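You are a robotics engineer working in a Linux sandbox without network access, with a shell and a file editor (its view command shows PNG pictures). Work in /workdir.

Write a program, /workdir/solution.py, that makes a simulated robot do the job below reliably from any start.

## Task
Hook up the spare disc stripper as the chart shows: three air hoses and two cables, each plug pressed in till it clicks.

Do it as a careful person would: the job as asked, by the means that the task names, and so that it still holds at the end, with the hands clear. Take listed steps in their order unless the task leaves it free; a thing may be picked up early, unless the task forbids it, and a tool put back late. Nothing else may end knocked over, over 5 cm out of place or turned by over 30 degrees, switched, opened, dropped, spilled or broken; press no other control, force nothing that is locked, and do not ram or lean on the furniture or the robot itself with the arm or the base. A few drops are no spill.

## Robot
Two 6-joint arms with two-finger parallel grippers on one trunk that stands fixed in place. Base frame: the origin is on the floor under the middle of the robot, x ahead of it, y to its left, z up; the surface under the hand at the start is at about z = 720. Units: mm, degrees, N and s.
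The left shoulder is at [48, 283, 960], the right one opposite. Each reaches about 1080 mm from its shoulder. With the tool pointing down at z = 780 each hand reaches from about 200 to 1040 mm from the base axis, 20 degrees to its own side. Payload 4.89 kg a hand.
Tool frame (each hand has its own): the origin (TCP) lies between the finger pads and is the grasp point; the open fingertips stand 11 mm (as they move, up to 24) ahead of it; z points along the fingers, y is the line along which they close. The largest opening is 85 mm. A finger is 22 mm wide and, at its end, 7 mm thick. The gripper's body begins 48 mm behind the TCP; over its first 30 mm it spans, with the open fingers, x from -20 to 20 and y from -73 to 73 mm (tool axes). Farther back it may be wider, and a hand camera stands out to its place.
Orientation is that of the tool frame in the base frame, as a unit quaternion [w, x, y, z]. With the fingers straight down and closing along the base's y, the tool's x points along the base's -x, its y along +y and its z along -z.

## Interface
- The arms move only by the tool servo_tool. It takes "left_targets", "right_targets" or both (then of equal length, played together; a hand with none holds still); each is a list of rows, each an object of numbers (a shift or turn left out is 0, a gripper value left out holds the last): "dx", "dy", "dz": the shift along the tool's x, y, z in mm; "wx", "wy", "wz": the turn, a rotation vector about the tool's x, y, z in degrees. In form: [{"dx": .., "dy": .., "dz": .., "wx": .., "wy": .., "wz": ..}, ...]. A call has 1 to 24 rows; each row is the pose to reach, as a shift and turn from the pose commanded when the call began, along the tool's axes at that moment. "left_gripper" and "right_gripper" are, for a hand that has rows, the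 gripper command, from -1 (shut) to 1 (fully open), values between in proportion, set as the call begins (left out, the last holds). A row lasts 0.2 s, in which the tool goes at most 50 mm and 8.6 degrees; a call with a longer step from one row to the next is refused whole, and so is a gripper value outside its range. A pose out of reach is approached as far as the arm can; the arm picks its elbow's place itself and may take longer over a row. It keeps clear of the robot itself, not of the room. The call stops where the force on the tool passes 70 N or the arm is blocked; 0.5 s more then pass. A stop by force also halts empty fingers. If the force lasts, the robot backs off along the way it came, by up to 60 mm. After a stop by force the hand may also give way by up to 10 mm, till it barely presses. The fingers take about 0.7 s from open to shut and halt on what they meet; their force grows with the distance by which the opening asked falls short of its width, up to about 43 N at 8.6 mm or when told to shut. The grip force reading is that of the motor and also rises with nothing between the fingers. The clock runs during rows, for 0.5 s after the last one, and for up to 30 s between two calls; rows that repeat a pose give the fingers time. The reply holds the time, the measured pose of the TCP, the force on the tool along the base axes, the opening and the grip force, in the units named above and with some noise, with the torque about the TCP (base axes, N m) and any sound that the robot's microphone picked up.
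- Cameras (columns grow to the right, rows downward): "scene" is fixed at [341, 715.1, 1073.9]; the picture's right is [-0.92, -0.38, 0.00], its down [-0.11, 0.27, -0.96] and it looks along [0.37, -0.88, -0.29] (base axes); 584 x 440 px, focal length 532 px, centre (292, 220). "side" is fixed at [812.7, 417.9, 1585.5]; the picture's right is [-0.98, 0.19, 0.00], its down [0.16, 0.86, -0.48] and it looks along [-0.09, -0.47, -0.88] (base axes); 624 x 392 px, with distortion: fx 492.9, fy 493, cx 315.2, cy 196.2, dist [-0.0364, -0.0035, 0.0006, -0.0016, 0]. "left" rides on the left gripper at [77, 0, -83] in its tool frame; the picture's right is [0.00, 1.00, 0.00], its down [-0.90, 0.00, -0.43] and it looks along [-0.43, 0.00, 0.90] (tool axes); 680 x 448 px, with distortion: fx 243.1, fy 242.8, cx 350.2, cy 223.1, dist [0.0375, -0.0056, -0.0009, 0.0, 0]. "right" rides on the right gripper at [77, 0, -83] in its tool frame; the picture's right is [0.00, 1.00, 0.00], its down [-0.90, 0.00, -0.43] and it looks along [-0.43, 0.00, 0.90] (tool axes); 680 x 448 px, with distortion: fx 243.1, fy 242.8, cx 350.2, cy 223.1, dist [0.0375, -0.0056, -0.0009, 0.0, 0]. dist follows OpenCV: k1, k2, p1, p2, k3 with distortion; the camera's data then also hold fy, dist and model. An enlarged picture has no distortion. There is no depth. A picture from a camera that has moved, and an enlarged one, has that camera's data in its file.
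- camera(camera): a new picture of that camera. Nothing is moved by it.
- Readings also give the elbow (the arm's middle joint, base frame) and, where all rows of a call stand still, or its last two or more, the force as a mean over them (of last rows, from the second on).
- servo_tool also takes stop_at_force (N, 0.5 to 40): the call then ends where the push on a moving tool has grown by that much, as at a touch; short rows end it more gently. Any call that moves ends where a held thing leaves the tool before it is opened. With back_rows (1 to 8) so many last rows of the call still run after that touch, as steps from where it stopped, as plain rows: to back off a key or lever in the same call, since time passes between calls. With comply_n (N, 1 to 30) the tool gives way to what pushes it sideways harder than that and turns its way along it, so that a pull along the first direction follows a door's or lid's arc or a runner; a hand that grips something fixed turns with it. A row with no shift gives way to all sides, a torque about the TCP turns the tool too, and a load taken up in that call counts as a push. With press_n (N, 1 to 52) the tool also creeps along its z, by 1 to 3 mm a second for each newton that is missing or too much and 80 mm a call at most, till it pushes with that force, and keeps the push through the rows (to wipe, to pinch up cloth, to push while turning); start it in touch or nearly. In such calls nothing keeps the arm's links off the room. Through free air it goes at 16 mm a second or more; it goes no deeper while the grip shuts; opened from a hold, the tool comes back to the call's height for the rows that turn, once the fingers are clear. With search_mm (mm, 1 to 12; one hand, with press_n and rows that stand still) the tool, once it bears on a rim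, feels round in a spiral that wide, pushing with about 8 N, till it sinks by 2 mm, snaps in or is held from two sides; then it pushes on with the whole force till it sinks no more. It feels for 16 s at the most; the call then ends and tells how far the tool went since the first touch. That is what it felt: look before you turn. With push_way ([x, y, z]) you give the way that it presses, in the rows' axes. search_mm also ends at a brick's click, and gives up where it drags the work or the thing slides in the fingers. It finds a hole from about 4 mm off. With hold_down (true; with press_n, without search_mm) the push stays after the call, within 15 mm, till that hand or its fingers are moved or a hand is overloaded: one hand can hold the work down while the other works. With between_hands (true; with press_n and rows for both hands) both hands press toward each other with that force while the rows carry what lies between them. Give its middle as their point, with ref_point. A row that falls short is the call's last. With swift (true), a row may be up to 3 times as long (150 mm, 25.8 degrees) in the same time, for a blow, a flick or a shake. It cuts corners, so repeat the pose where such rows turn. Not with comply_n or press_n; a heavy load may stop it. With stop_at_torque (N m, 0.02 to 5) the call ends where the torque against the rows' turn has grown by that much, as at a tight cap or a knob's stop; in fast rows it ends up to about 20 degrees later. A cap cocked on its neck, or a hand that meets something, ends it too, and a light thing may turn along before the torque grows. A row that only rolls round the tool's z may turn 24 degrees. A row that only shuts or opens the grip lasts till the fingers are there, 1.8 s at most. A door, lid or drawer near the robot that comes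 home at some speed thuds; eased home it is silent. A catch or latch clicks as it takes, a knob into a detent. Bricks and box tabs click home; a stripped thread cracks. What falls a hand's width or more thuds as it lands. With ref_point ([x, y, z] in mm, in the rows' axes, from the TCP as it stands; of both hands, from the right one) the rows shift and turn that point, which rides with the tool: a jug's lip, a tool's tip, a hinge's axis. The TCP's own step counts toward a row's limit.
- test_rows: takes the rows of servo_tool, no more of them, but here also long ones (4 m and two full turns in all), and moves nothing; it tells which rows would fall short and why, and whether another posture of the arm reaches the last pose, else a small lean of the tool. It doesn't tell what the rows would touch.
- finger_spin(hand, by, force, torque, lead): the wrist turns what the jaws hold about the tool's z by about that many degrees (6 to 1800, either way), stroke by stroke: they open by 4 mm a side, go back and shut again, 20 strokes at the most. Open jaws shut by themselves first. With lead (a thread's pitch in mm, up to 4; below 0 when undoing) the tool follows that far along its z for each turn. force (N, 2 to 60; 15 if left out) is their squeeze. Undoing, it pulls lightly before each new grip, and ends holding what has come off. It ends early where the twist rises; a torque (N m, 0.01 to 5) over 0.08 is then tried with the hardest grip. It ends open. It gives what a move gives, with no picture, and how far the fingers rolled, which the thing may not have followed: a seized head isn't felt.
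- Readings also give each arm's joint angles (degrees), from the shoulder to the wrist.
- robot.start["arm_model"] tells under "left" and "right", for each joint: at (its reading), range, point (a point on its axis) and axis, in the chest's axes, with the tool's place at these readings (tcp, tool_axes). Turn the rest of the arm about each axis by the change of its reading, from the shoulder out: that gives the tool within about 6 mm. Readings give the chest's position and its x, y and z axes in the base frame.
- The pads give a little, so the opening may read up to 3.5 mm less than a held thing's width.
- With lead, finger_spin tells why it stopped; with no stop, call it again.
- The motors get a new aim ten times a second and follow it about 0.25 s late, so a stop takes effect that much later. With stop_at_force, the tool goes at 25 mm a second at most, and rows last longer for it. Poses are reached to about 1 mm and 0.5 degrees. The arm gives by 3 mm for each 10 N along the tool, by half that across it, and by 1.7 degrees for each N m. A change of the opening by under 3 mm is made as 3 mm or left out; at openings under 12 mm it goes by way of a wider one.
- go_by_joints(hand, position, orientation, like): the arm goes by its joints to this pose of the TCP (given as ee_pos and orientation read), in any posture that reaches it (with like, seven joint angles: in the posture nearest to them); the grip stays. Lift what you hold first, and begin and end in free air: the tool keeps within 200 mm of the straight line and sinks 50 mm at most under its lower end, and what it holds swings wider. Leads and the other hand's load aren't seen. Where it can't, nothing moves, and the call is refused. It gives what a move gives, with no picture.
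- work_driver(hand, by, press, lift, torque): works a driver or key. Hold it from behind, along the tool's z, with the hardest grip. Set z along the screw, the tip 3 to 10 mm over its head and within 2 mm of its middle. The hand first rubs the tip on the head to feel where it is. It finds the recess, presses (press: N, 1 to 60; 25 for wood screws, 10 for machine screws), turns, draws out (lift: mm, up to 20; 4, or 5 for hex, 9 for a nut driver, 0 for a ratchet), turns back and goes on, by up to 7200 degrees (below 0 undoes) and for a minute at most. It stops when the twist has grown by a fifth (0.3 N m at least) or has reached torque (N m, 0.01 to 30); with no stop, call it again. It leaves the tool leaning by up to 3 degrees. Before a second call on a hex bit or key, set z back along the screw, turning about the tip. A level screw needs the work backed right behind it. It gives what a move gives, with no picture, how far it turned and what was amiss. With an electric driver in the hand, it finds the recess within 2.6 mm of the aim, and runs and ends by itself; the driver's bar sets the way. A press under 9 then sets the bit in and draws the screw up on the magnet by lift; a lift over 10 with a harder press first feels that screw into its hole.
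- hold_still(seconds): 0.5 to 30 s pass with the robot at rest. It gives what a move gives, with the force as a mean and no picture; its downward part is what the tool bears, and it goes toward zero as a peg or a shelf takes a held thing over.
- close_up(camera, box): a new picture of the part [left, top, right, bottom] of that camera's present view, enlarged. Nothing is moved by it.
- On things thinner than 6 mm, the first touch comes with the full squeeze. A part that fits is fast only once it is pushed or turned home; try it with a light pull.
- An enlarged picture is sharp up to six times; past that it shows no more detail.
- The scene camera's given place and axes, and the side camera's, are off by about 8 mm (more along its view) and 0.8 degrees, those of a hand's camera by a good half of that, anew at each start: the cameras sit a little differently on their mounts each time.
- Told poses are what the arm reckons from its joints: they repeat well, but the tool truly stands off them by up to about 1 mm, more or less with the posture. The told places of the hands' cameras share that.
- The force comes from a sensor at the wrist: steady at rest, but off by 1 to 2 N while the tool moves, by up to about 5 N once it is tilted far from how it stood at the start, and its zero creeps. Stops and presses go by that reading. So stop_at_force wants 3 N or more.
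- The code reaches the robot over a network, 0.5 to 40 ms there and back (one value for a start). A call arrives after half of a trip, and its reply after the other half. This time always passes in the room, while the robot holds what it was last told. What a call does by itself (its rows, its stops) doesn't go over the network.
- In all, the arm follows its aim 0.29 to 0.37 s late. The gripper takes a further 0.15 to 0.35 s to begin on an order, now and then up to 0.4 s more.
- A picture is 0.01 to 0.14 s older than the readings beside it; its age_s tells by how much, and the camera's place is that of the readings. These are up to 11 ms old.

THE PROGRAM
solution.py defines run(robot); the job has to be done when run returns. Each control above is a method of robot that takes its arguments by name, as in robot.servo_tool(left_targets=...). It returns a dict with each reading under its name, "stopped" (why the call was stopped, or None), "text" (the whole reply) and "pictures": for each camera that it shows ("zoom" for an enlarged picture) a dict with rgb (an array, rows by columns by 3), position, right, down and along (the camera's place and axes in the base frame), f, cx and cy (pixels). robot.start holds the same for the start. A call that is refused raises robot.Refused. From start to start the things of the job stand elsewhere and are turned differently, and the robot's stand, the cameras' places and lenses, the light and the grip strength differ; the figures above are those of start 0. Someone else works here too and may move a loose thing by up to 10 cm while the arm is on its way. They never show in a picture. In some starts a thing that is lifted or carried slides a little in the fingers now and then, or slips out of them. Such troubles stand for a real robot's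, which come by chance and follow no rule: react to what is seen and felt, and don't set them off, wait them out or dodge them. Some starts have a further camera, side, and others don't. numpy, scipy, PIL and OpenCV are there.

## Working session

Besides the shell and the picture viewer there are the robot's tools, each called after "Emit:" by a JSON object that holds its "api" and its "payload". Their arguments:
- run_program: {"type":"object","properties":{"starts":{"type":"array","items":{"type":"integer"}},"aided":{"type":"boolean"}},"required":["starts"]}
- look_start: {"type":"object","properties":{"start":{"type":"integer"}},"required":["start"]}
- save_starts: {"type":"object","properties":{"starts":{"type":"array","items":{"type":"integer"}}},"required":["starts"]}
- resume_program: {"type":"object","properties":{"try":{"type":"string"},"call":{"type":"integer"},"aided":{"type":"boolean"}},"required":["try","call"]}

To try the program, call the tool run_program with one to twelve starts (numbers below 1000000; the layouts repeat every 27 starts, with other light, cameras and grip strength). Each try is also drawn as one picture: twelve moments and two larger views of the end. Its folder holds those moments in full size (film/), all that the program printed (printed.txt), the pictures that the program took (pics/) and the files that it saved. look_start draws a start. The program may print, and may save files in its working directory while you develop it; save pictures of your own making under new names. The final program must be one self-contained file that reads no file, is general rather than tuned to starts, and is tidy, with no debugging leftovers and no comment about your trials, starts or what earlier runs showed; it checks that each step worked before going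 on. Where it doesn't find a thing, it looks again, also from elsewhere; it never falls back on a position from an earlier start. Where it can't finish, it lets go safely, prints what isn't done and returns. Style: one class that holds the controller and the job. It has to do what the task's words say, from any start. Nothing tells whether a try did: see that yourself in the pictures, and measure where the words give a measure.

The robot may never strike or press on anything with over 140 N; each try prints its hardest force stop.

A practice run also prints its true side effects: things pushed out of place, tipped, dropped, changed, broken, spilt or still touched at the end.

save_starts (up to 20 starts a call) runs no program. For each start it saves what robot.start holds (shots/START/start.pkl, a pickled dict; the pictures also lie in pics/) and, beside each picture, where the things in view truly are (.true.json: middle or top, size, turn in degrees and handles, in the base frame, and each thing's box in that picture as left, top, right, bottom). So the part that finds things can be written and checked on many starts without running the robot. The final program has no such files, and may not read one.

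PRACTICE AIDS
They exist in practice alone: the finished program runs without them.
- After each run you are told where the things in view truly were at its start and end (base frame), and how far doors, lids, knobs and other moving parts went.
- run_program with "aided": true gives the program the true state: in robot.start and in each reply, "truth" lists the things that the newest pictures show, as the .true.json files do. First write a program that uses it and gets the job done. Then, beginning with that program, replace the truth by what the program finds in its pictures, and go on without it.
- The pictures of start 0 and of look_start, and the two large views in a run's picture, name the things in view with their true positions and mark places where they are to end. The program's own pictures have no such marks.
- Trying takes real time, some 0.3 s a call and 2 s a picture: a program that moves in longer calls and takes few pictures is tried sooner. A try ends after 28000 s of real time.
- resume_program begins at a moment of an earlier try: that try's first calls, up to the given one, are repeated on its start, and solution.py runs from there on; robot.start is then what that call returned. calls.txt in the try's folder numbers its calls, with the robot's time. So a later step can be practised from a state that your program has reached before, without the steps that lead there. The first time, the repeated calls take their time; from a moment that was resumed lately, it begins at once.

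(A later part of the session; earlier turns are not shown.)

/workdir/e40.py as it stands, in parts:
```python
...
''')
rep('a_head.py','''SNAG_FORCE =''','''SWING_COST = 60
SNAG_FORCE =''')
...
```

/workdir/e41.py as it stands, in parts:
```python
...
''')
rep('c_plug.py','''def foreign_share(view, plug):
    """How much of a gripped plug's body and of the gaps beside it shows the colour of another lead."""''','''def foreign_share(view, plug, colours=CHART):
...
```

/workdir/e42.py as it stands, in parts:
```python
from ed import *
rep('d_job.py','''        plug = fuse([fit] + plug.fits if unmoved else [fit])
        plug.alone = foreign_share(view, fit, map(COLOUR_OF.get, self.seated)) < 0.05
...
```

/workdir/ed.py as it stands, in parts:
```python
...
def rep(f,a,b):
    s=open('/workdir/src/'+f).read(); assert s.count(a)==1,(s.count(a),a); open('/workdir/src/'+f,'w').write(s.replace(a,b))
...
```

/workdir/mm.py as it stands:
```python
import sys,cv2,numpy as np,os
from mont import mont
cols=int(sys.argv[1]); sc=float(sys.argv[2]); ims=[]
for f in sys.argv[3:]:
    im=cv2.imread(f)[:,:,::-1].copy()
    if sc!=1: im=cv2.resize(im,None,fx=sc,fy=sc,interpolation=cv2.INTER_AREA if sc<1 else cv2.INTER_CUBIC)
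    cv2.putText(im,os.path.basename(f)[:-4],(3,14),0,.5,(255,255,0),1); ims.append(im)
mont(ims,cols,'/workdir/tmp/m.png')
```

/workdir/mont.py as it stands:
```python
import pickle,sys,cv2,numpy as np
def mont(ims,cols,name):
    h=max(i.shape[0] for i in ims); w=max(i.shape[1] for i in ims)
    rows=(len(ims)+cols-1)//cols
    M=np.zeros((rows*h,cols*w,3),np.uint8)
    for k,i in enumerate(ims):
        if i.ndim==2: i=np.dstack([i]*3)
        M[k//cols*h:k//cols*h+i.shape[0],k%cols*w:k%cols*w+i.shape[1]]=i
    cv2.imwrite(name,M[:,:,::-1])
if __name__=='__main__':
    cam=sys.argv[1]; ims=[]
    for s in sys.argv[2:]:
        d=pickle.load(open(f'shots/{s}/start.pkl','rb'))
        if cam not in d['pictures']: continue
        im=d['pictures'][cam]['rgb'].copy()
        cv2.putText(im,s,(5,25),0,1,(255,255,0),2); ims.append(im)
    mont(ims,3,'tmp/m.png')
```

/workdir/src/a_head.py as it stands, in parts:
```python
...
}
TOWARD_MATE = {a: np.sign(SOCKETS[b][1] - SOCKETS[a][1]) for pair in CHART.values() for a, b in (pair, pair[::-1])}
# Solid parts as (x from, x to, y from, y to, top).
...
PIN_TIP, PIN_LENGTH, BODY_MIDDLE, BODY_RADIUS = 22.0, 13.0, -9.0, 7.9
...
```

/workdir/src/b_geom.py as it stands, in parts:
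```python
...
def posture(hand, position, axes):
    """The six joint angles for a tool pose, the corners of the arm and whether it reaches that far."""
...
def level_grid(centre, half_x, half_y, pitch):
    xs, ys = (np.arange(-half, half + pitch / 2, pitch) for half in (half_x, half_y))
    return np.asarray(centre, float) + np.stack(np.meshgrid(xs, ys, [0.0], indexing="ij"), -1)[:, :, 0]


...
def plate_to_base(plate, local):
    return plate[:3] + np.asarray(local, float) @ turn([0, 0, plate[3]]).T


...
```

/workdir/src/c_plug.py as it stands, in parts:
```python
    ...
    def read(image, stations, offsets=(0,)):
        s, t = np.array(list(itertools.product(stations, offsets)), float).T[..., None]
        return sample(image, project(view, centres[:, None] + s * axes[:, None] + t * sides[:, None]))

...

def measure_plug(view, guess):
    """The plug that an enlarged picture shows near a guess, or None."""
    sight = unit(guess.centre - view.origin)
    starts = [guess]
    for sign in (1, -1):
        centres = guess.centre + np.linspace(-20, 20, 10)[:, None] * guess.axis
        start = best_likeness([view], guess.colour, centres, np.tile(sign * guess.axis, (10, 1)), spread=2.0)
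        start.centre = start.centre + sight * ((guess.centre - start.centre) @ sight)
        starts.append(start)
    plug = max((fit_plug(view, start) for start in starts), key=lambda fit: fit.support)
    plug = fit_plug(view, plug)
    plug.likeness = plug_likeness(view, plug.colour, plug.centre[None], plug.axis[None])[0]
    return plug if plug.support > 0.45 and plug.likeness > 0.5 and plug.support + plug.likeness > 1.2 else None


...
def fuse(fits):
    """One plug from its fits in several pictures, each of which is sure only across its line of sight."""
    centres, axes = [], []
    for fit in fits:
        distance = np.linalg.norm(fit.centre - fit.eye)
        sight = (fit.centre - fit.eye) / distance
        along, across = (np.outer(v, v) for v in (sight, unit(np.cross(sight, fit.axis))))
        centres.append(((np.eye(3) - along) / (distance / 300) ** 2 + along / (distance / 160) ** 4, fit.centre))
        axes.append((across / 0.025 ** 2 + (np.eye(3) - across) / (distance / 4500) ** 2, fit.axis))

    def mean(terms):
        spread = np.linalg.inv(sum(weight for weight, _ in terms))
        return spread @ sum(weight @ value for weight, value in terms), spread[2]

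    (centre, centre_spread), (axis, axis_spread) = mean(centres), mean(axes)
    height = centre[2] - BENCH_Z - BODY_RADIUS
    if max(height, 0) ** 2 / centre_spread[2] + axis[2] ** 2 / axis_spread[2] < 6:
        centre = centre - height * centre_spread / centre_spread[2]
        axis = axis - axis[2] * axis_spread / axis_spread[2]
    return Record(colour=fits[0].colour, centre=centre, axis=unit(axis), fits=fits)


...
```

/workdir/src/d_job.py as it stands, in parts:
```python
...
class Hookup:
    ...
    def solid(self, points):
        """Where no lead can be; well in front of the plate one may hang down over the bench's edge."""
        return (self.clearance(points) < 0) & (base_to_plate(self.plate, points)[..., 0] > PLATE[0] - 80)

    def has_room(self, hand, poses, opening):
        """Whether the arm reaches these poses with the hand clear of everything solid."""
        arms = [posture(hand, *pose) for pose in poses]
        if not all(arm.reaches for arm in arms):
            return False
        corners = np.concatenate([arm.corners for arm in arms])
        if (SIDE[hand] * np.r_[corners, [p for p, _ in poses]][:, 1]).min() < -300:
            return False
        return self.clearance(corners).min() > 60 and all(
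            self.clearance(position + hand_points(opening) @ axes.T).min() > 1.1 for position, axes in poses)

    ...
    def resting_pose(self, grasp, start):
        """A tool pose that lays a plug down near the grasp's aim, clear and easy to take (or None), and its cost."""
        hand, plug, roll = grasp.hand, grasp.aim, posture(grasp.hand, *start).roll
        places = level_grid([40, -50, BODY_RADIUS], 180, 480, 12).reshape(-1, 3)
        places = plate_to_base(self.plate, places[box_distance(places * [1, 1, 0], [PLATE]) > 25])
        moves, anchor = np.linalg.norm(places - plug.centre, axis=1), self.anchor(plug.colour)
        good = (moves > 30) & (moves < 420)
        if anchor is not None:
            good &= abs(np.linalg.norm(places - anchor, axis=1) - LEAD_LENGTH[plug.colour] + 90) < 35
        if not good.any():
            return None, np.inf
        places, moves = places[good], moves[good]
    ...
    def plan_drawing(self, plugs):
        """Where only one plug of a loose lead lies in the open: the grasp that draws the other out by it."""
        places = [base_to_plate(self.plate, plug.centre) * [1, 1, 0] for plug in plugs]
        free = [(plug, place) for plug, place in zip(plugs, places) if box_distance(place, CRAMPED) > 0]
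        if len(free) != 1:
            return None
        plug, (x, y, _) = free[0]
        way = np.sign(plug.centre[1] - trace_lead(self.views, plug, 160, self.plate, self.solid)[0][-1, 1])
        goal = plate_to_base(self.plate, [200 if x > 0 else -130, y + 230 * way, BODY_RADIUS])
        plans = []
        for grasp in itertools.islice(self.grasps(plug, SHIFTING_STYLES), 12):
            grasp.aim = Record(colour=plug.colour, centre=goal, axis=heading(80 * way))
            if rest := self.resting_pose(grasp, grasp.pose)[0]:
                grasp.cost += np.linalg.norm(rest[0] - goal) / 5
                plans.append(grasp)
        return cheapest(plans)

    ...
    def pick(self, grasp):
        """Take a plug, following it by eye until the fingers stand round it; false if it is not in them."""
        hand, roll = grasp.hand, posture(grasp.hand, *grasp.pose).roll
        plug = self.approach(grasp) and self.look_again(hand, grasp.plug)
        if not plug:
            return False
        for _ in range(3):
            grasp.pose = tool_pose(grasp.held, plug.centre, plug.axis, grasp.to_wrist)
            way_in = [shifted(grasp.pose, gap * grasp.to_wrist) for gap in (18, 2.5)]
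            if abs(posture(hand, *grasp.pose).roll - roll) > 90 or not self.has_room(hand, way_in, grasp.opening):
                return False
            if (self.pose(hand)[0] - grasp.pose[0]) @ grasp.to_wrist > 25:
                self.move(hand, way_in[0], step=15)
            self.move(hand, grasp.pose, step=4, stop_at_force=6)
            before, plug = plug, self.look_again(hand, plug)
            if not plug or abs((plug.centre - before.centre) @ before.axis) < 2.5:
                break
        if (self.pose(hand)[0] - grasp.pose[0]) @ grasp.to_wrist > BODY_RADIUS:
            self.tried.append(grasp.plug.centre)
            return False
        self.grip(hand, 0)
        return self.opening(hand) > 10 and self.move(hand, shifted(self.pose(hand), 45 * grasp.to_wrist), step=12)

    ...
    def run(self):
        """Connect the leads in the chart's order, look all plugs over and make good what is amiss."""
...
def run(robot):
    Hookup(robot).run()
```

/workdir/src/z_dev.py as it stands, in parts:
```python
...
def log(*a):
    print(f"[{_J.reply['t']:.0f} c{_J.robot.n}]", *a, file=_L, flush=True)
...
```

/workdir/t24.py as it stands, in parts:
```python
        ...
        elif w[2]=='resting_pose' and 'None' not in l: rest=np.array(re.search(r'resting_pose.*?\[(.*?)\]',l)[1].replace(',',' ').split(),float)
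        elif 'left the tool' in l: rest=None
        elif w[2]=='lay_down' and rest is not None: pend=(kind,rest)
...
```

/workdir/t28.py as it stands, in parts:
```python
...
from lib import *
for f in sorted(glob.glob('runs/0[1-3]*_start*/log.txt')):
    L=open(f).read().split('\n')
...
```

View /workdir/tmp/m.png

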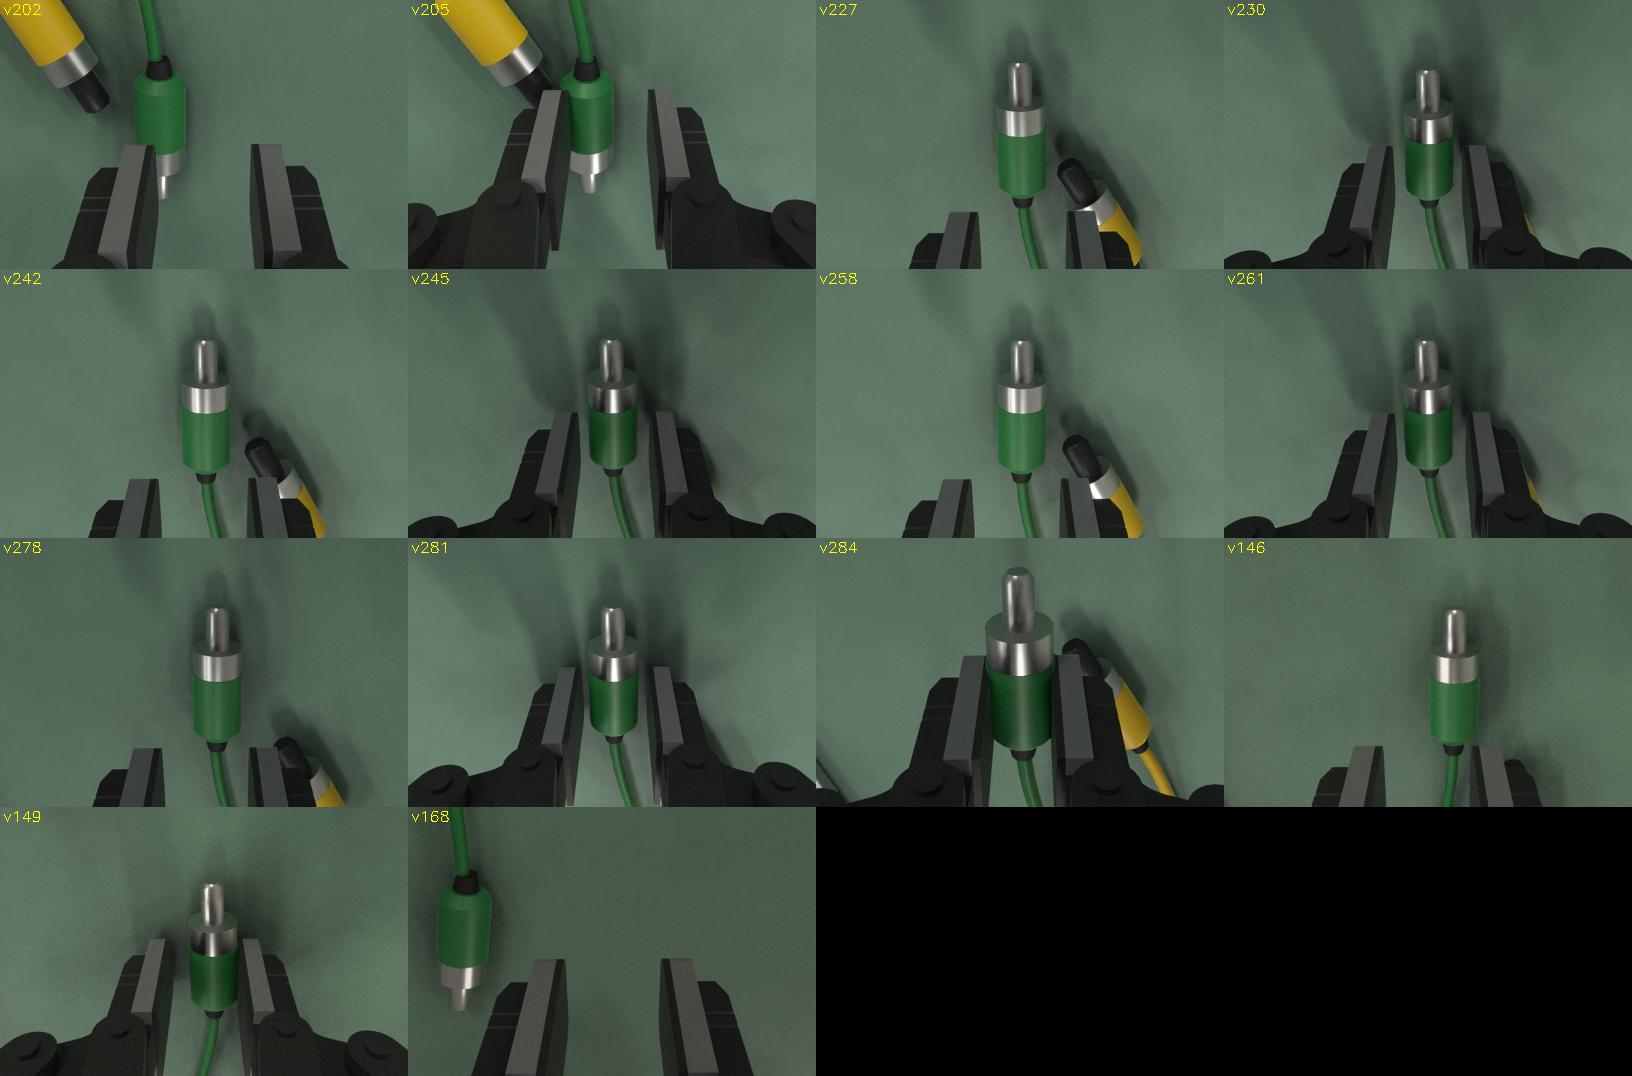

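```bash
cd /workdir && grep "c14[5-9]\]" runs/039_start260109/log.txt | cut -c1-160; cat > t29.py <<'EOF'
import glob,re,subprocess
tot=0; fs=[]
for f in sorted(glob.glob('runs/0[1-3]*_start*/log.txt')):
    if f[5:8] not in('016','017','027','028','039'): continue
    L=open(f).read().split('\n')
    for i,l in enumerate(L):
        if ' pick ' in l:
            tot+=1
            if 'pick True' in l: continue
            j=max(k for k in range(i) if ' plan_' in L[k])
            st=any("'stop_at_force': 6" in x for x in L[j:i]); sl=any('left the tool' in x for x in L[j:i])
            ms=[x for x in L[j:i] if 'measure_plug' in x]
            n=re.search(r'c(\d+)',ms[-1])[1] if ms else None
            print(f[5:-8],l.split()[1],L[j].split()[2][5:],re.search(r'\] (?:plan_\w+ \w+ )(\[.*?\] h-?\d+ e-?\d+)',L[j])[1],'BLOCKED' if st else '','SLIP' if sl else '',l.split('open')[1][:5],len(ms),'nofit' if ms and 'None' in ms[-1] else '')
            if n and not sl: fs.append(f.replace('log.txt',f'v{int(n):03d}.png'))
print(tot)
subprocess.run(['python3','mm.py','6','0.42']+fs)
EOF
python3 t29.py
```

```text
[235 c146] measure_plug       [862.7 203.6 722.6] h79 e-4 s0.81 l0.76 (0.1s)
[238 c149] measure_plug       [865.4 199.1 721.3] h79 e-4 s0.79 l0.60 (0.1s)
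[238 c149] pick False open 21.6 (0.3s)
016_start11 c293] plugging [ 934.7 -261.4  728.7] h9 e-16 BLOCKED   0.0  2 
016_start11 c302] plugging [ 933.7 -261.5  728.1] h9 e-15    28.1 0 
016_start11 c311] shifting [ 933.8 -262.2  726.2] h9 e-14    27.7 0 
016_start11 c320] shifting [ 934.4 -262.4  723.4] h9 e-14    28.1 0 
016_start11 c1734] plugging [ 935.4 -262.5  729. ] h9 e-17    27.7 0 
016_start11 c1761] shifting [ 935.2 -263.   727.9] h6 e0    27.7 0 
016_start11 c1779] shifting [ 934.7 -262.4  727.9] h7 e0    28.1 0 
016_start11 c1808] shifting [ 935.5 -263.1  727.9] h5 e0    28.5 0 
016_start11 c2077] plugging [ 699.6 -133.7  761.7] h101 e-86    28.5 0 
016_start11 c2450] shifting [710.  -30.  785.2] h117 e28    28.5 1 nofit
016_start11 c2521] plugging [ 699.4 -180.1  762.4] h109 e-83    27.7 0 
016_start11 c3235] shifting [ 935.2 -263.   727.9] h4 e0    28.5 0 
016_start11 c3251] shifting [ 934.8 -263.2  727.9] h5 e0    27.7 0 
016_start11 c3271] shifting [ 934.9 -263.   727.9] h4 e0    28.1 0 
016_start11 c3291] shifting [ 935.2 -263.1  727.9] h4 e0    28.5 0 
016_start11 c3371] shifting [ 919.7 -263.2  727.9] h177 e0    28.5 0 
016_start11 c3464] shifting [780.   95.2 727.9] h84 e0 BLOCKED   2.3  2 
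016_start11 c3474] plugging [789.2 104.9 727.9] h99 e0    28.1 0 
016_start11 c3485] shifting [786.8  94.7 732.6] h-49 e-31    28.1 1 
016_start11 c3505] shifting [789.2 104.7 727.9] h99 e0 BLOCKED SLIP  3.0  4 
016_start11 c3543] plugging [ 699.6 -135.   760.5] h100 e-88    28.1 0 
016_start11 c3561] shifting [708.6  16.  768.3] h-61 e-29    28.5 0 
016_start11 c3598] plugging [ 699.7 -134.8  760.5] h99 e-88    27.7 0 
016_start11 c3620] plugging [711.   11.9 766. ] h-61 e-28    28.1 1 nofit
016_start11 c3631] shifting [ 699.4 -133.7  762. ] h92 e-89    28.1 0 
016_start11 c3658] shifting [708.1  16.1 768.4] h-62 e-28    28.5 1 nofit
016_start11 c3688] shifting [ 699.3 -134.2  761.6] h101 e-89    27.7 0 
016_start11 c3768] plugging [ 698.9 -179.5  762.5] h101 e-88    28.5 0 
016_start11 c3801] plugging [ 699.7 -181.5  760.5] h95 e-88    28.5 0 
016_start11 c3839] shifting [ 699.3 -179.7  762.5] h105 e-89    28.5 0 
016_start11 c3882] shifting [ 699.3 -180.   762.1] h101 e-88    28.5 0 
016_start11 c4536] shifting [ 934.2 -262.6  727.9] h-0 e0    27.7 0 
016_start11 c4556] shifting [ 934.1 -262.5  727.9] h-0 e0    28.5 0 
016_start11 c4576] shifting [ 934.4 -262.3  727.9] h0 e0    28.5 0 
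016_start11 c4595] shifting [ 934.6 -262.6  727.9] h-0 e0    28.5 0 
016_start11 c4798] plugging [ 699.3 -133.7  762. ] h102 e-89    28.9 0 
016_start11 c4875] plugging [ 699.9 -134.2  761.4] h109 e-89    28.5 0 
016_start11 c4940] shifting [ 699.2 -133.8  761.9] h-34 e-89    28.1 0 
016_start11 c4971] shifting [708.9  15.6 768.4] h-61 e-28    28.5 1 nofit
016_start11 c4981] plugging [ 698.  -130.1  784.4] h-74 e-48    27.7 0 
016_start11 c5204] plugging [ 702.5 -193.2  766.9] h-75 e-42    28.1 0 
016_start11 c6079] shifting [ 934.6 -262.4  727.9] h0 e0    27.7 0 
016_start11 c6105] shifting [ 934.4 -262.5  727.9] h1 e0    27.7 0 
016_start11 c6125] shifting [ 934.6 -261.4  727.9] h2 e0    28.1 0 
016_start11 c6156] shifting [ 934.1 -262.9  727.9] h-1 e0    28.5 0 
016_start4 c293] plugging [ 937.6 -252.3  728.8] h-3 e-15  SLIP  0.0  2 
016_start5 c147] plugging [708.9  90.2 761. ] h-168 e1    6.8  2 nofit
016_start5 c217] plugging [750.8  79.6 734.3] h118 e3    28.3 1 nofit
016_start5 c229] plugging [750.8  79.5 734.4] h118 e3    27.9 1 nofit
016_start5 c241] shifting [750.8  79.6 734.1] h120 e1    27.6 1 nofit
016_start5 c254] shifting [750.7  79.7 734. ] h120 e1    28.3 1 nofit
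016_start7 c149] plugging [ 845.8 -210.2  727.9] h-78 e0 BLOCKED   0.0  2 
016_start7 c390] shifting [750.9  68.6 727.9] h66 e0    22.5 1 nofit
016_start7 c959] shifting [776.   33.9 727.9] h114 e0    3.6  2 
016_start8 c188] plugging [ 867.3 -269.3  727.9] h-92 e0    28.1 1 nofit
017_start15 c105] plugging [ 823.4 -243.7  727.9] h-78 e0    22.4 1 nofit
017_start18 c167] plugging [ 848.1 -230.3  727.9] h-68 e0 BLOCKED   0.0  2 
017_start18 c182] plugging [ 859.7 -219.1  727.9] h-65 e0 BLOCKED   0.0  2 
017_start18 c197] shifting [ 848.1 -224.9  727.9] h-70 e0 BLOCKED   0.0  2 
017_start18 c212] shifting [ 847.7 -225.1  727.9] h-70 e0 BLOCKED   0.0  2 
017_start18 c243] shifting [ 845.7 -225.1  727.9] h-69 e0 BLOCKED   10.0 2 
017_start23 c218] plugging [823.9  41.3 727.9] h86 e0 BLOCKED   0.0  2 
017_start7 c107] plugging [ 788.5 -321.9  727.9] h-75 e0    22.1 1 
027_start29 c129] plugging [782.4 136.  727.9] h102 e0    22.5 2 
027_start33 c188] plugging [ 897.8 -220.3  727.9] h-44 e0    22.4 1 nofit
027_start36 c125] shifting [804.2 -63.9 727.9] h-79 e0    22.8 1 nofit
027_start36 c264] plugging [825.7 156.9 727.9] h45 e0  SLIP  0.0  2 
027_start40 c108] plugging [823.2  95.  727.9] h104 e0 BLOCKED   21.6 2 
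027_start40 c122] shifting [823.3  95.  727.9] h104 e0 BLOCKED   22.1 2 
027_start40 c226] plugging [ 927.6 -103.4  727.9] h-56 e0 BLOCKED   22.4 2 
027_start40 c240] shifting [ 927.6 -103.1  727.9] h-56 e0 BLOCKED   22.4 2 
027_start41 c200] shifting [775.4 145.3 727.9] h109 e0 BLOCKED   22.0 2 
027_start41 c213] shifting [773.6 145.1 727.9] h105 e0 BLOCKED   21.6 2 
027_start46 c243] plugging [ 771.1 -154.8  734.6] h-96 e-34    22.1 2 
027_start48 c128] plugging [808.1 228.7 727.9] h92 e-0 BLOCKED   22.0 2 
027_start48 c141] shifting [807.9 229.1 727.9] h91 e0 BLOCKED   22.0 2 
027_start48 c196] plugging [783.5 230.1 727.9] h91 e0    21.6 1 
027_start50 c151] shifting [ 774.1 -206.8  727.9] h-84 e0  SLIP  0.0  2 
028_start28 c110] plugging [ 849.7 -583.3  727.9] h-82 e0 BLOCKED   22.0 2 
028_start30 c53] plugging [551.2 -47.8 727.9] h-122 e0    22.3 1 nofit
028_start30 c117] plugging [799.5 255.1 727.9] h78 e0    22.3 1 nofit
028_start32 c156] plugging [872.4 299.9 727.9] h64 e-0 BLOCKED   22.1 2 
028_start32 c171] shifting [872.5 300.2 727.9] h64 e0 BLOCKED   22.4 2 
028_start32 c369] plugging [ 805.5 -301.1  737.4] h-143 e-48    0.0  2 
028_start34 c54] plugging [572.7 -76.3 727.9] h-117 e0    21.6 1 nofit
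028_start34 c295] shifting [786.5 157.6 727.9] h73 e0    22.4 1 nofit
028_start35 c128] plugging [822.7 246.4 727.9] h73 e0    22.4 1 nofit
028_start38 c322] plugging [ 816.  -390.7  758. ] h-74 e-61    21.6 1 
028_start38 c335] plugging [ 809.3 -391.8  735.9] h161 e-59    22.3 1 nofit
028_start38 c350] plugging [ 811.1 -375.2  727.9] h-109 e0 BLOCKED   22.0 3 
028_start38 c364] shifting [ 803.2 -380.8  727.9] h-111 e0    0.0  2 nofit
028_start39 c219] shifting [774.1 -78.8 727.9] h-108 e0  SLIP  0.0  2 
028_start43 c199] plugging [804.4  94.5 727.9] h-74 e0    22.1 1 nofit
028_start43 c317] plugging [885.   61.7 727.9] h63 e0    22.1 1 nofit
028_start43 c328] plugging [914.3  40.3 727.9] h55 e0    22.4 1 
028_start44 c167] plugging [808.2 228.2 727.9] h87 e0    22.3 1 nofit
028_start44 c330] plugging [900.1 -66.8 727.9] h-96 e0  SLIP  0.0  2 
028_start44 c375] plugging [ 856.5 -297.9  738. ] h-165 e-89    22.1 1 nofit
039_start206286 c72] plugging [581.8 250.6 727.9] h134 e0    22.0 1 nofit
039_start206286 c180] shifting [ 798.9 -186.5  727.9] h-80 e0    22.0 1 nofit
039_start260109 c149] drawing [854.8 209.  727.9] h79 e0    21.6 2 
039_start260109 c185] plugging [798.6  51.8 727.9] h-102 e-0 BLOCKED   22.1 2 
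039_start260109 c229] shifting [777.8 -57.4 727.9] h118 e0 BLOCKED   0.0  2 nofit
039_start260109 c240] plugging [779.4 -56.7 727.9] h122 e0    22.1 1 
039_start260109 c255] shifting [779.2 -56.7 727.9] h122 e-0 BLOCKED   0.0  2 nofit
039_start260109 c266] shifting [779.  -57.3 727.9] h123 e0    22.4 1 nofit
039_start260109 c296] plugging [777.9 -28.6 727.9] h118 e0    22.1 1 
039_start260109 c307] plugging [778.1 -28.3 727.9] h118 e0    22.1 1 
039_start344421 c137] plugging [873.7 -57.7 727.9] h-62 e0    21.6 1 nofit
039_start351838 c105] plugging [ 790.5 -224.3  727.9] h104 e0    22.4 1 
039_start351838 c198] plugging [785.5  60.7 727.9] h86 e0    22.0 1 
039_start351838 c209] plugging [785.4  60.8 727.9] h86 e0    22.0 1 
039_start423509 c53] shifting [601.1 -82.  727.9] h-111 e0    22.4 1 
039_start423509 c64] shifting [601.1 -82.2 727.9] h-111 e0    22.0 1 
039_start423509 c75] shifting [601.  -82.1 727.9] h-111 e0    21.6 1 
039_start423509 c86] shifting [601.1 -82.1 727.9] h-111 e0    21.6 1 
039_start428232 c168] drawing [880.3 402.4 727.9] h60 e0    21.9 1 nofit
039_start428232 c356] plugging [967.2   4.5 727.9] h-86 e0    22.5 1 
039_start428232 c368] plugging [967.4   4.4 727.9] h-86 e0    21.9 1 
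039_start519944 c146] plugging [786.  203.  727.9] h90 e0  SLIP  0.0  2 
039_start519944 c205] drawing [865.  314.6 727.9] h67 e-0 BLOCKED   22.4 2 
039_start519944 c230] drawing [881.2 305.4 727.9] h65 e0 BLOCKED   22.0 2 nofit
039_start519944 c246] shifting [882.4 307.8 727.9] h66 e0 BLOCKED   0.0  2 nofit
039_start986310 c181] shifting [780.8  89.6 727.9] h88 e0 BLOCKED   22.1 2 
039_start986310 c195] shifting [780.5  89.4 727.9] h87 e0 BLOCKED   22.4 2 
039_start989890 c295] plugging [878.7 -40.4 727.9] h-72 e0    22.0 1 nofit
039_start989890 c465] plugging [ 860.8 -330.8  738.4] h-164 e-89    22.4 1 nofit
816
```

View /workdir/tmp/m.png

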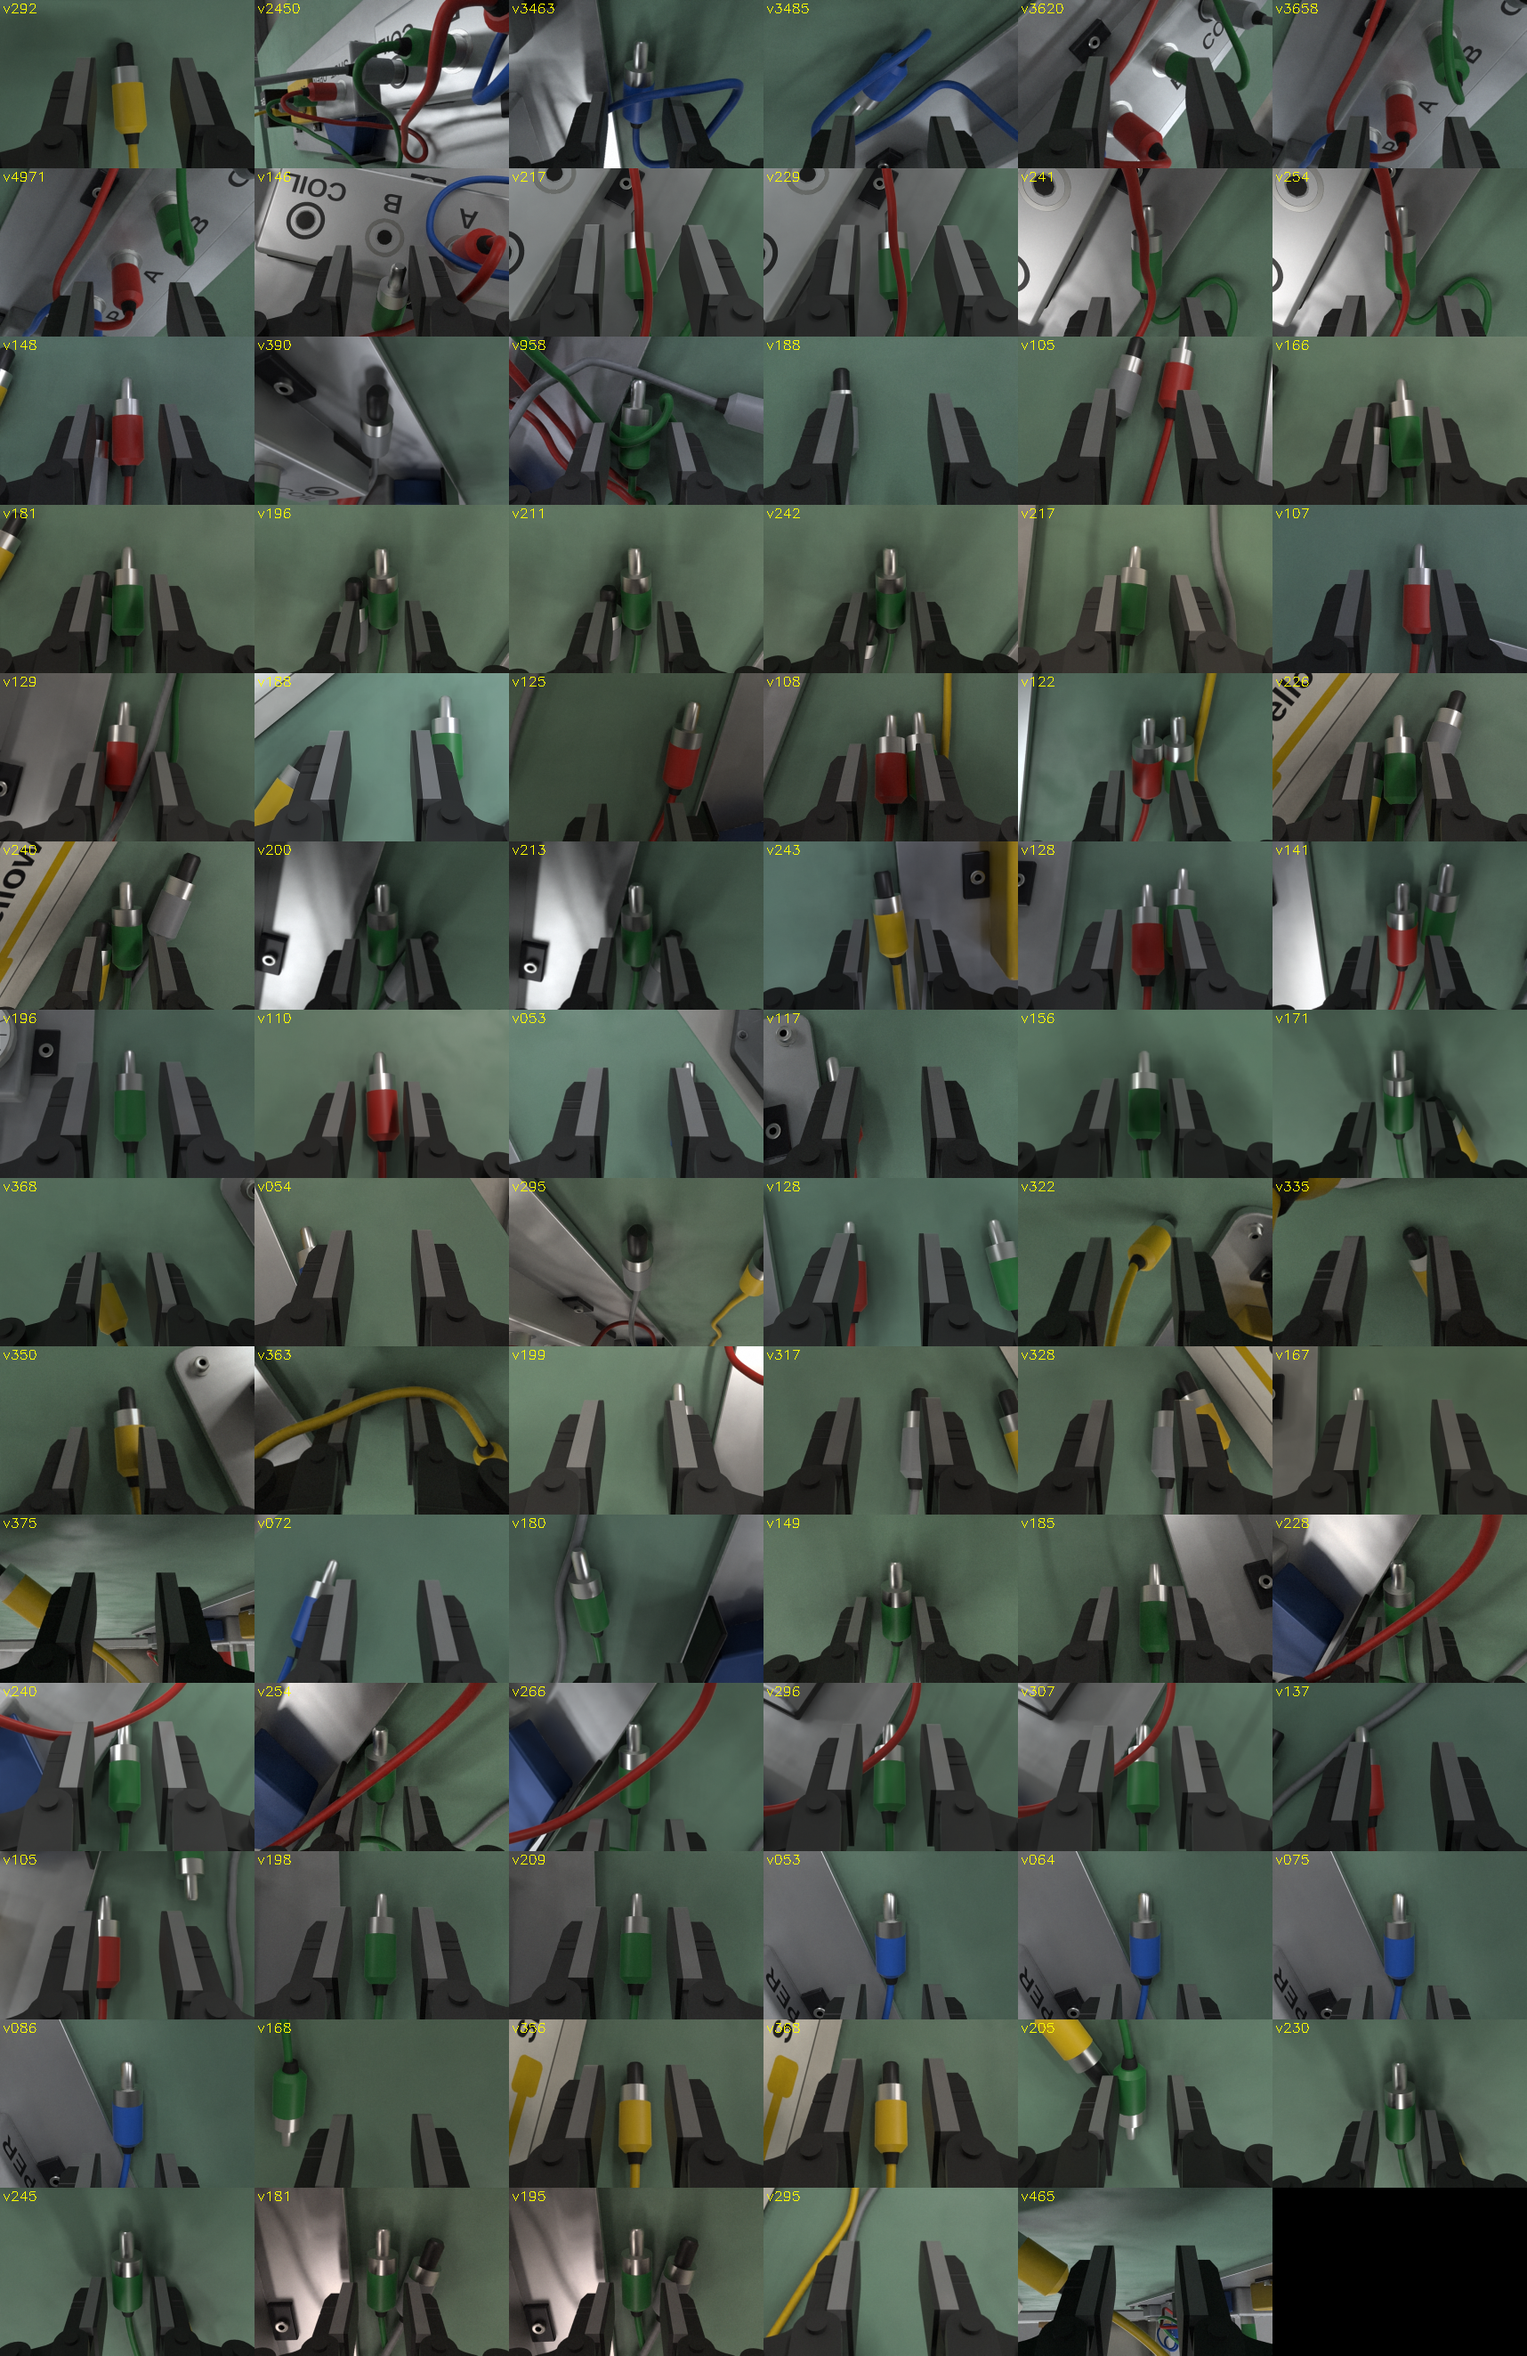

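```bash
cd /workdir && cat > e43.py <<'EOF'
from ed import *
rep('d_job.py','''    def has_room(self, hand, poses, opening):
        """Whether the arm reaches these poses with the hand clear of everything solid."""''','''    def has_room(self, hand, poses, opening, margin=1.1):
        """Whether the arm reaches these poses with the hand clear of everything solid."""''')
rep('d_job.py',"@ axes.T).min() > 1.1 for","@ axes.T).min() > margin for")
rep('d_job.py','''            if abs(posture(hand, *grasp.pose).roll - roll) > 90 or not self.has_room(hand, way_in, grasp.opening):
''','''            wrist_flips = abs(posture(hand, *grasp.pose).roll - roll) > 90
            if wrist_flips or not self.has_room(hand, way_in, grasp.opening, margin=-1):
''')
rep('d_job.py','''        goal = plate_to_base(self.plate, [200 if x > 0 else -130, y + 230 * way, BODY_RADIUS])
''','''        y = np.clip(y + 230 * way, ROW_MIDDLE - LAYING_HALF_WIDTH, ROW_MIDDLE + LAYING_HALF_WIDTH)
        goal = plate_to_base(self.plate, [170 if x > 0 else -130, y, BODY_RADIUS])
''')
rep('d_job.py','level_grid([40, -50, BODY_RADIUS], 180, 480, 12)','level_grid([40, ROW_MIDDLE, BODY_RADIUS], 180, LAYING_HALF_WIDTH, 12)')
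rep('a_head.py','''TOWARD_MATE =''','''ROW_MIDDLE = -50
TOWARD_MATE =''')
rep('a_head.py','''HOVER = ''','''LAYING_HALF_WIDTH = 480  # how far to the side a plug may be laid down
HOVER = ''')
rep('c_plug.py','''    if max(height, 0) ** 2 / centre_spread[2] + axis[2] ** 2 / axis_spread[2] < 6:
        centre = centre - height * centre_spread / centre_spread[2]
        axis =''','''    lies_flat = max(height, 0) ** 2 / centre_spread[2] + axis[2] ** 2 / axis_spread[2] < 6
    if lies_flat or height < 0:
        centre = centre - height * centre_spread / centre_spread[2]
    if lies_flat:
        axis =''')
EOF
python3 e43.py && grep -n -- "- 50\|-50" src/[bcd]*.py
```

```text
src/c_plug.py:9:    strip = plate_to_base(plate, level_grid([-68, -50, 4], 8, 250, 4))
src/c_plug.py:60:    middles = plate_to_base(plate, level_grid([290, -50, 0], 140, 400, 4)[:, ::2]).reshape(-1, 3)
src/c_plug.py:128:    floor = plate_to_base(plate, level_grid([60, -50, BODY_RADIUS], 332, 620, 4))
src/d_job.py:97:        return {hand: (plate_to_base(self.plate, [x, SIDE[hand] * y - 50, z]),
src/d_job.py:492:        near_end, far_end = plate_to_base(self.plate, [[160, y * side - 50, BODY_RADIUS] for y in (240, -70)])
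src/d_job.py:683:                    view = self.close_up(HANDS[SOCKETS[name][1] < -50], self.socket(name) + 20 * UP, 32)
```

```bash
cd /workdir && sed -i 's/\[170 if x > 0 else -130, y,/[200 if x > 0 else -130, y,/; s/SIDE\[hand\] \* y - 50, z/ROW_MIDDLE + SIDE[hand] * y, z/; s/\[\[160, y \* side - 50, BODY_RADIUS\]/[[160, ROW_MIDDLE + side * y, BODY_RADIUS]/; s/SOCKETS\[name\]\[1\] < -50\]/SOCKETS[name][1] < ROW_MIDDLE]/' src/d_job.py && sed -i 's/\[-68, -50, 4\]/[-68, ROW_MIDDLE, 4]/; s/\[290, -50, 0\]/[290, ROW_MIDDLE, 0]/; s/\[60, -50, BODY/[60, ROW_MIDDLE, BODY/' src/c_plug.py && sh build.sh && cat chk.py && python3 -c "
import random; random.seed(5)
ls=list(range(27)); random.shuffle(ls)
print([27*random.randrange(100,37000)+l for l in ls], ls)"
```

```text
1467 lines
import dis,builtins,re,lib
src=open('lib.py').read()
def walk(c):
    for i in dis.get_instructions(c):
        if i.opname=='LOAD_GLOBAL' and not hasattr(lib,i.argval) and not hasattr(builtins,i.argval): print('UNDEFINED',i.argval,'in',c.co_name)
    for k in c.co_consts:
        if hasattr(k,'co_code'): walk(k)
walk(compile(src,'lib','exec'))
for a in set(re.findall(r'self\.(\w+)',src)):
    if not hasattr(lib.Hookup,a) and not re.search(r'self\.%s\b[^\n(]* = '%a,src): print('NO ATTR',a)
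for n in set(re.findall(r'def (\w+)',src))|set(re.findall(r'\b([A-Z_]{4,})\b',src)):
    if len(re.findall(r'\b%s\b'%n,src))<2 and n not in('__init__','INTER_LINEAR','MORPH_CLOSE'): print('UNUSED',n)
for i,l in enumerate(src.split('\n')):
    if len(l)>120: print('LONG',i+1,end=' ')
print(len(src.split('\n')),'lines')
[691796, 285103, 129982, 248250, 789813, 226894, 236708, 5856, 12114, 373327, 383973, 296166, 297287, 514608, 557706, 354623, 956827, 365047, 324149, 351054, 680794, 531407, 40873, 641801, 736880, 296360, 260515] [2, 10, 4, 12, 9, 13, 26, 24, 18, 25, 6, 3, 17, 15, 21, 5, 1, 7, 14, 0, 16, 20, 22, 11, 23, 8, 19]
```

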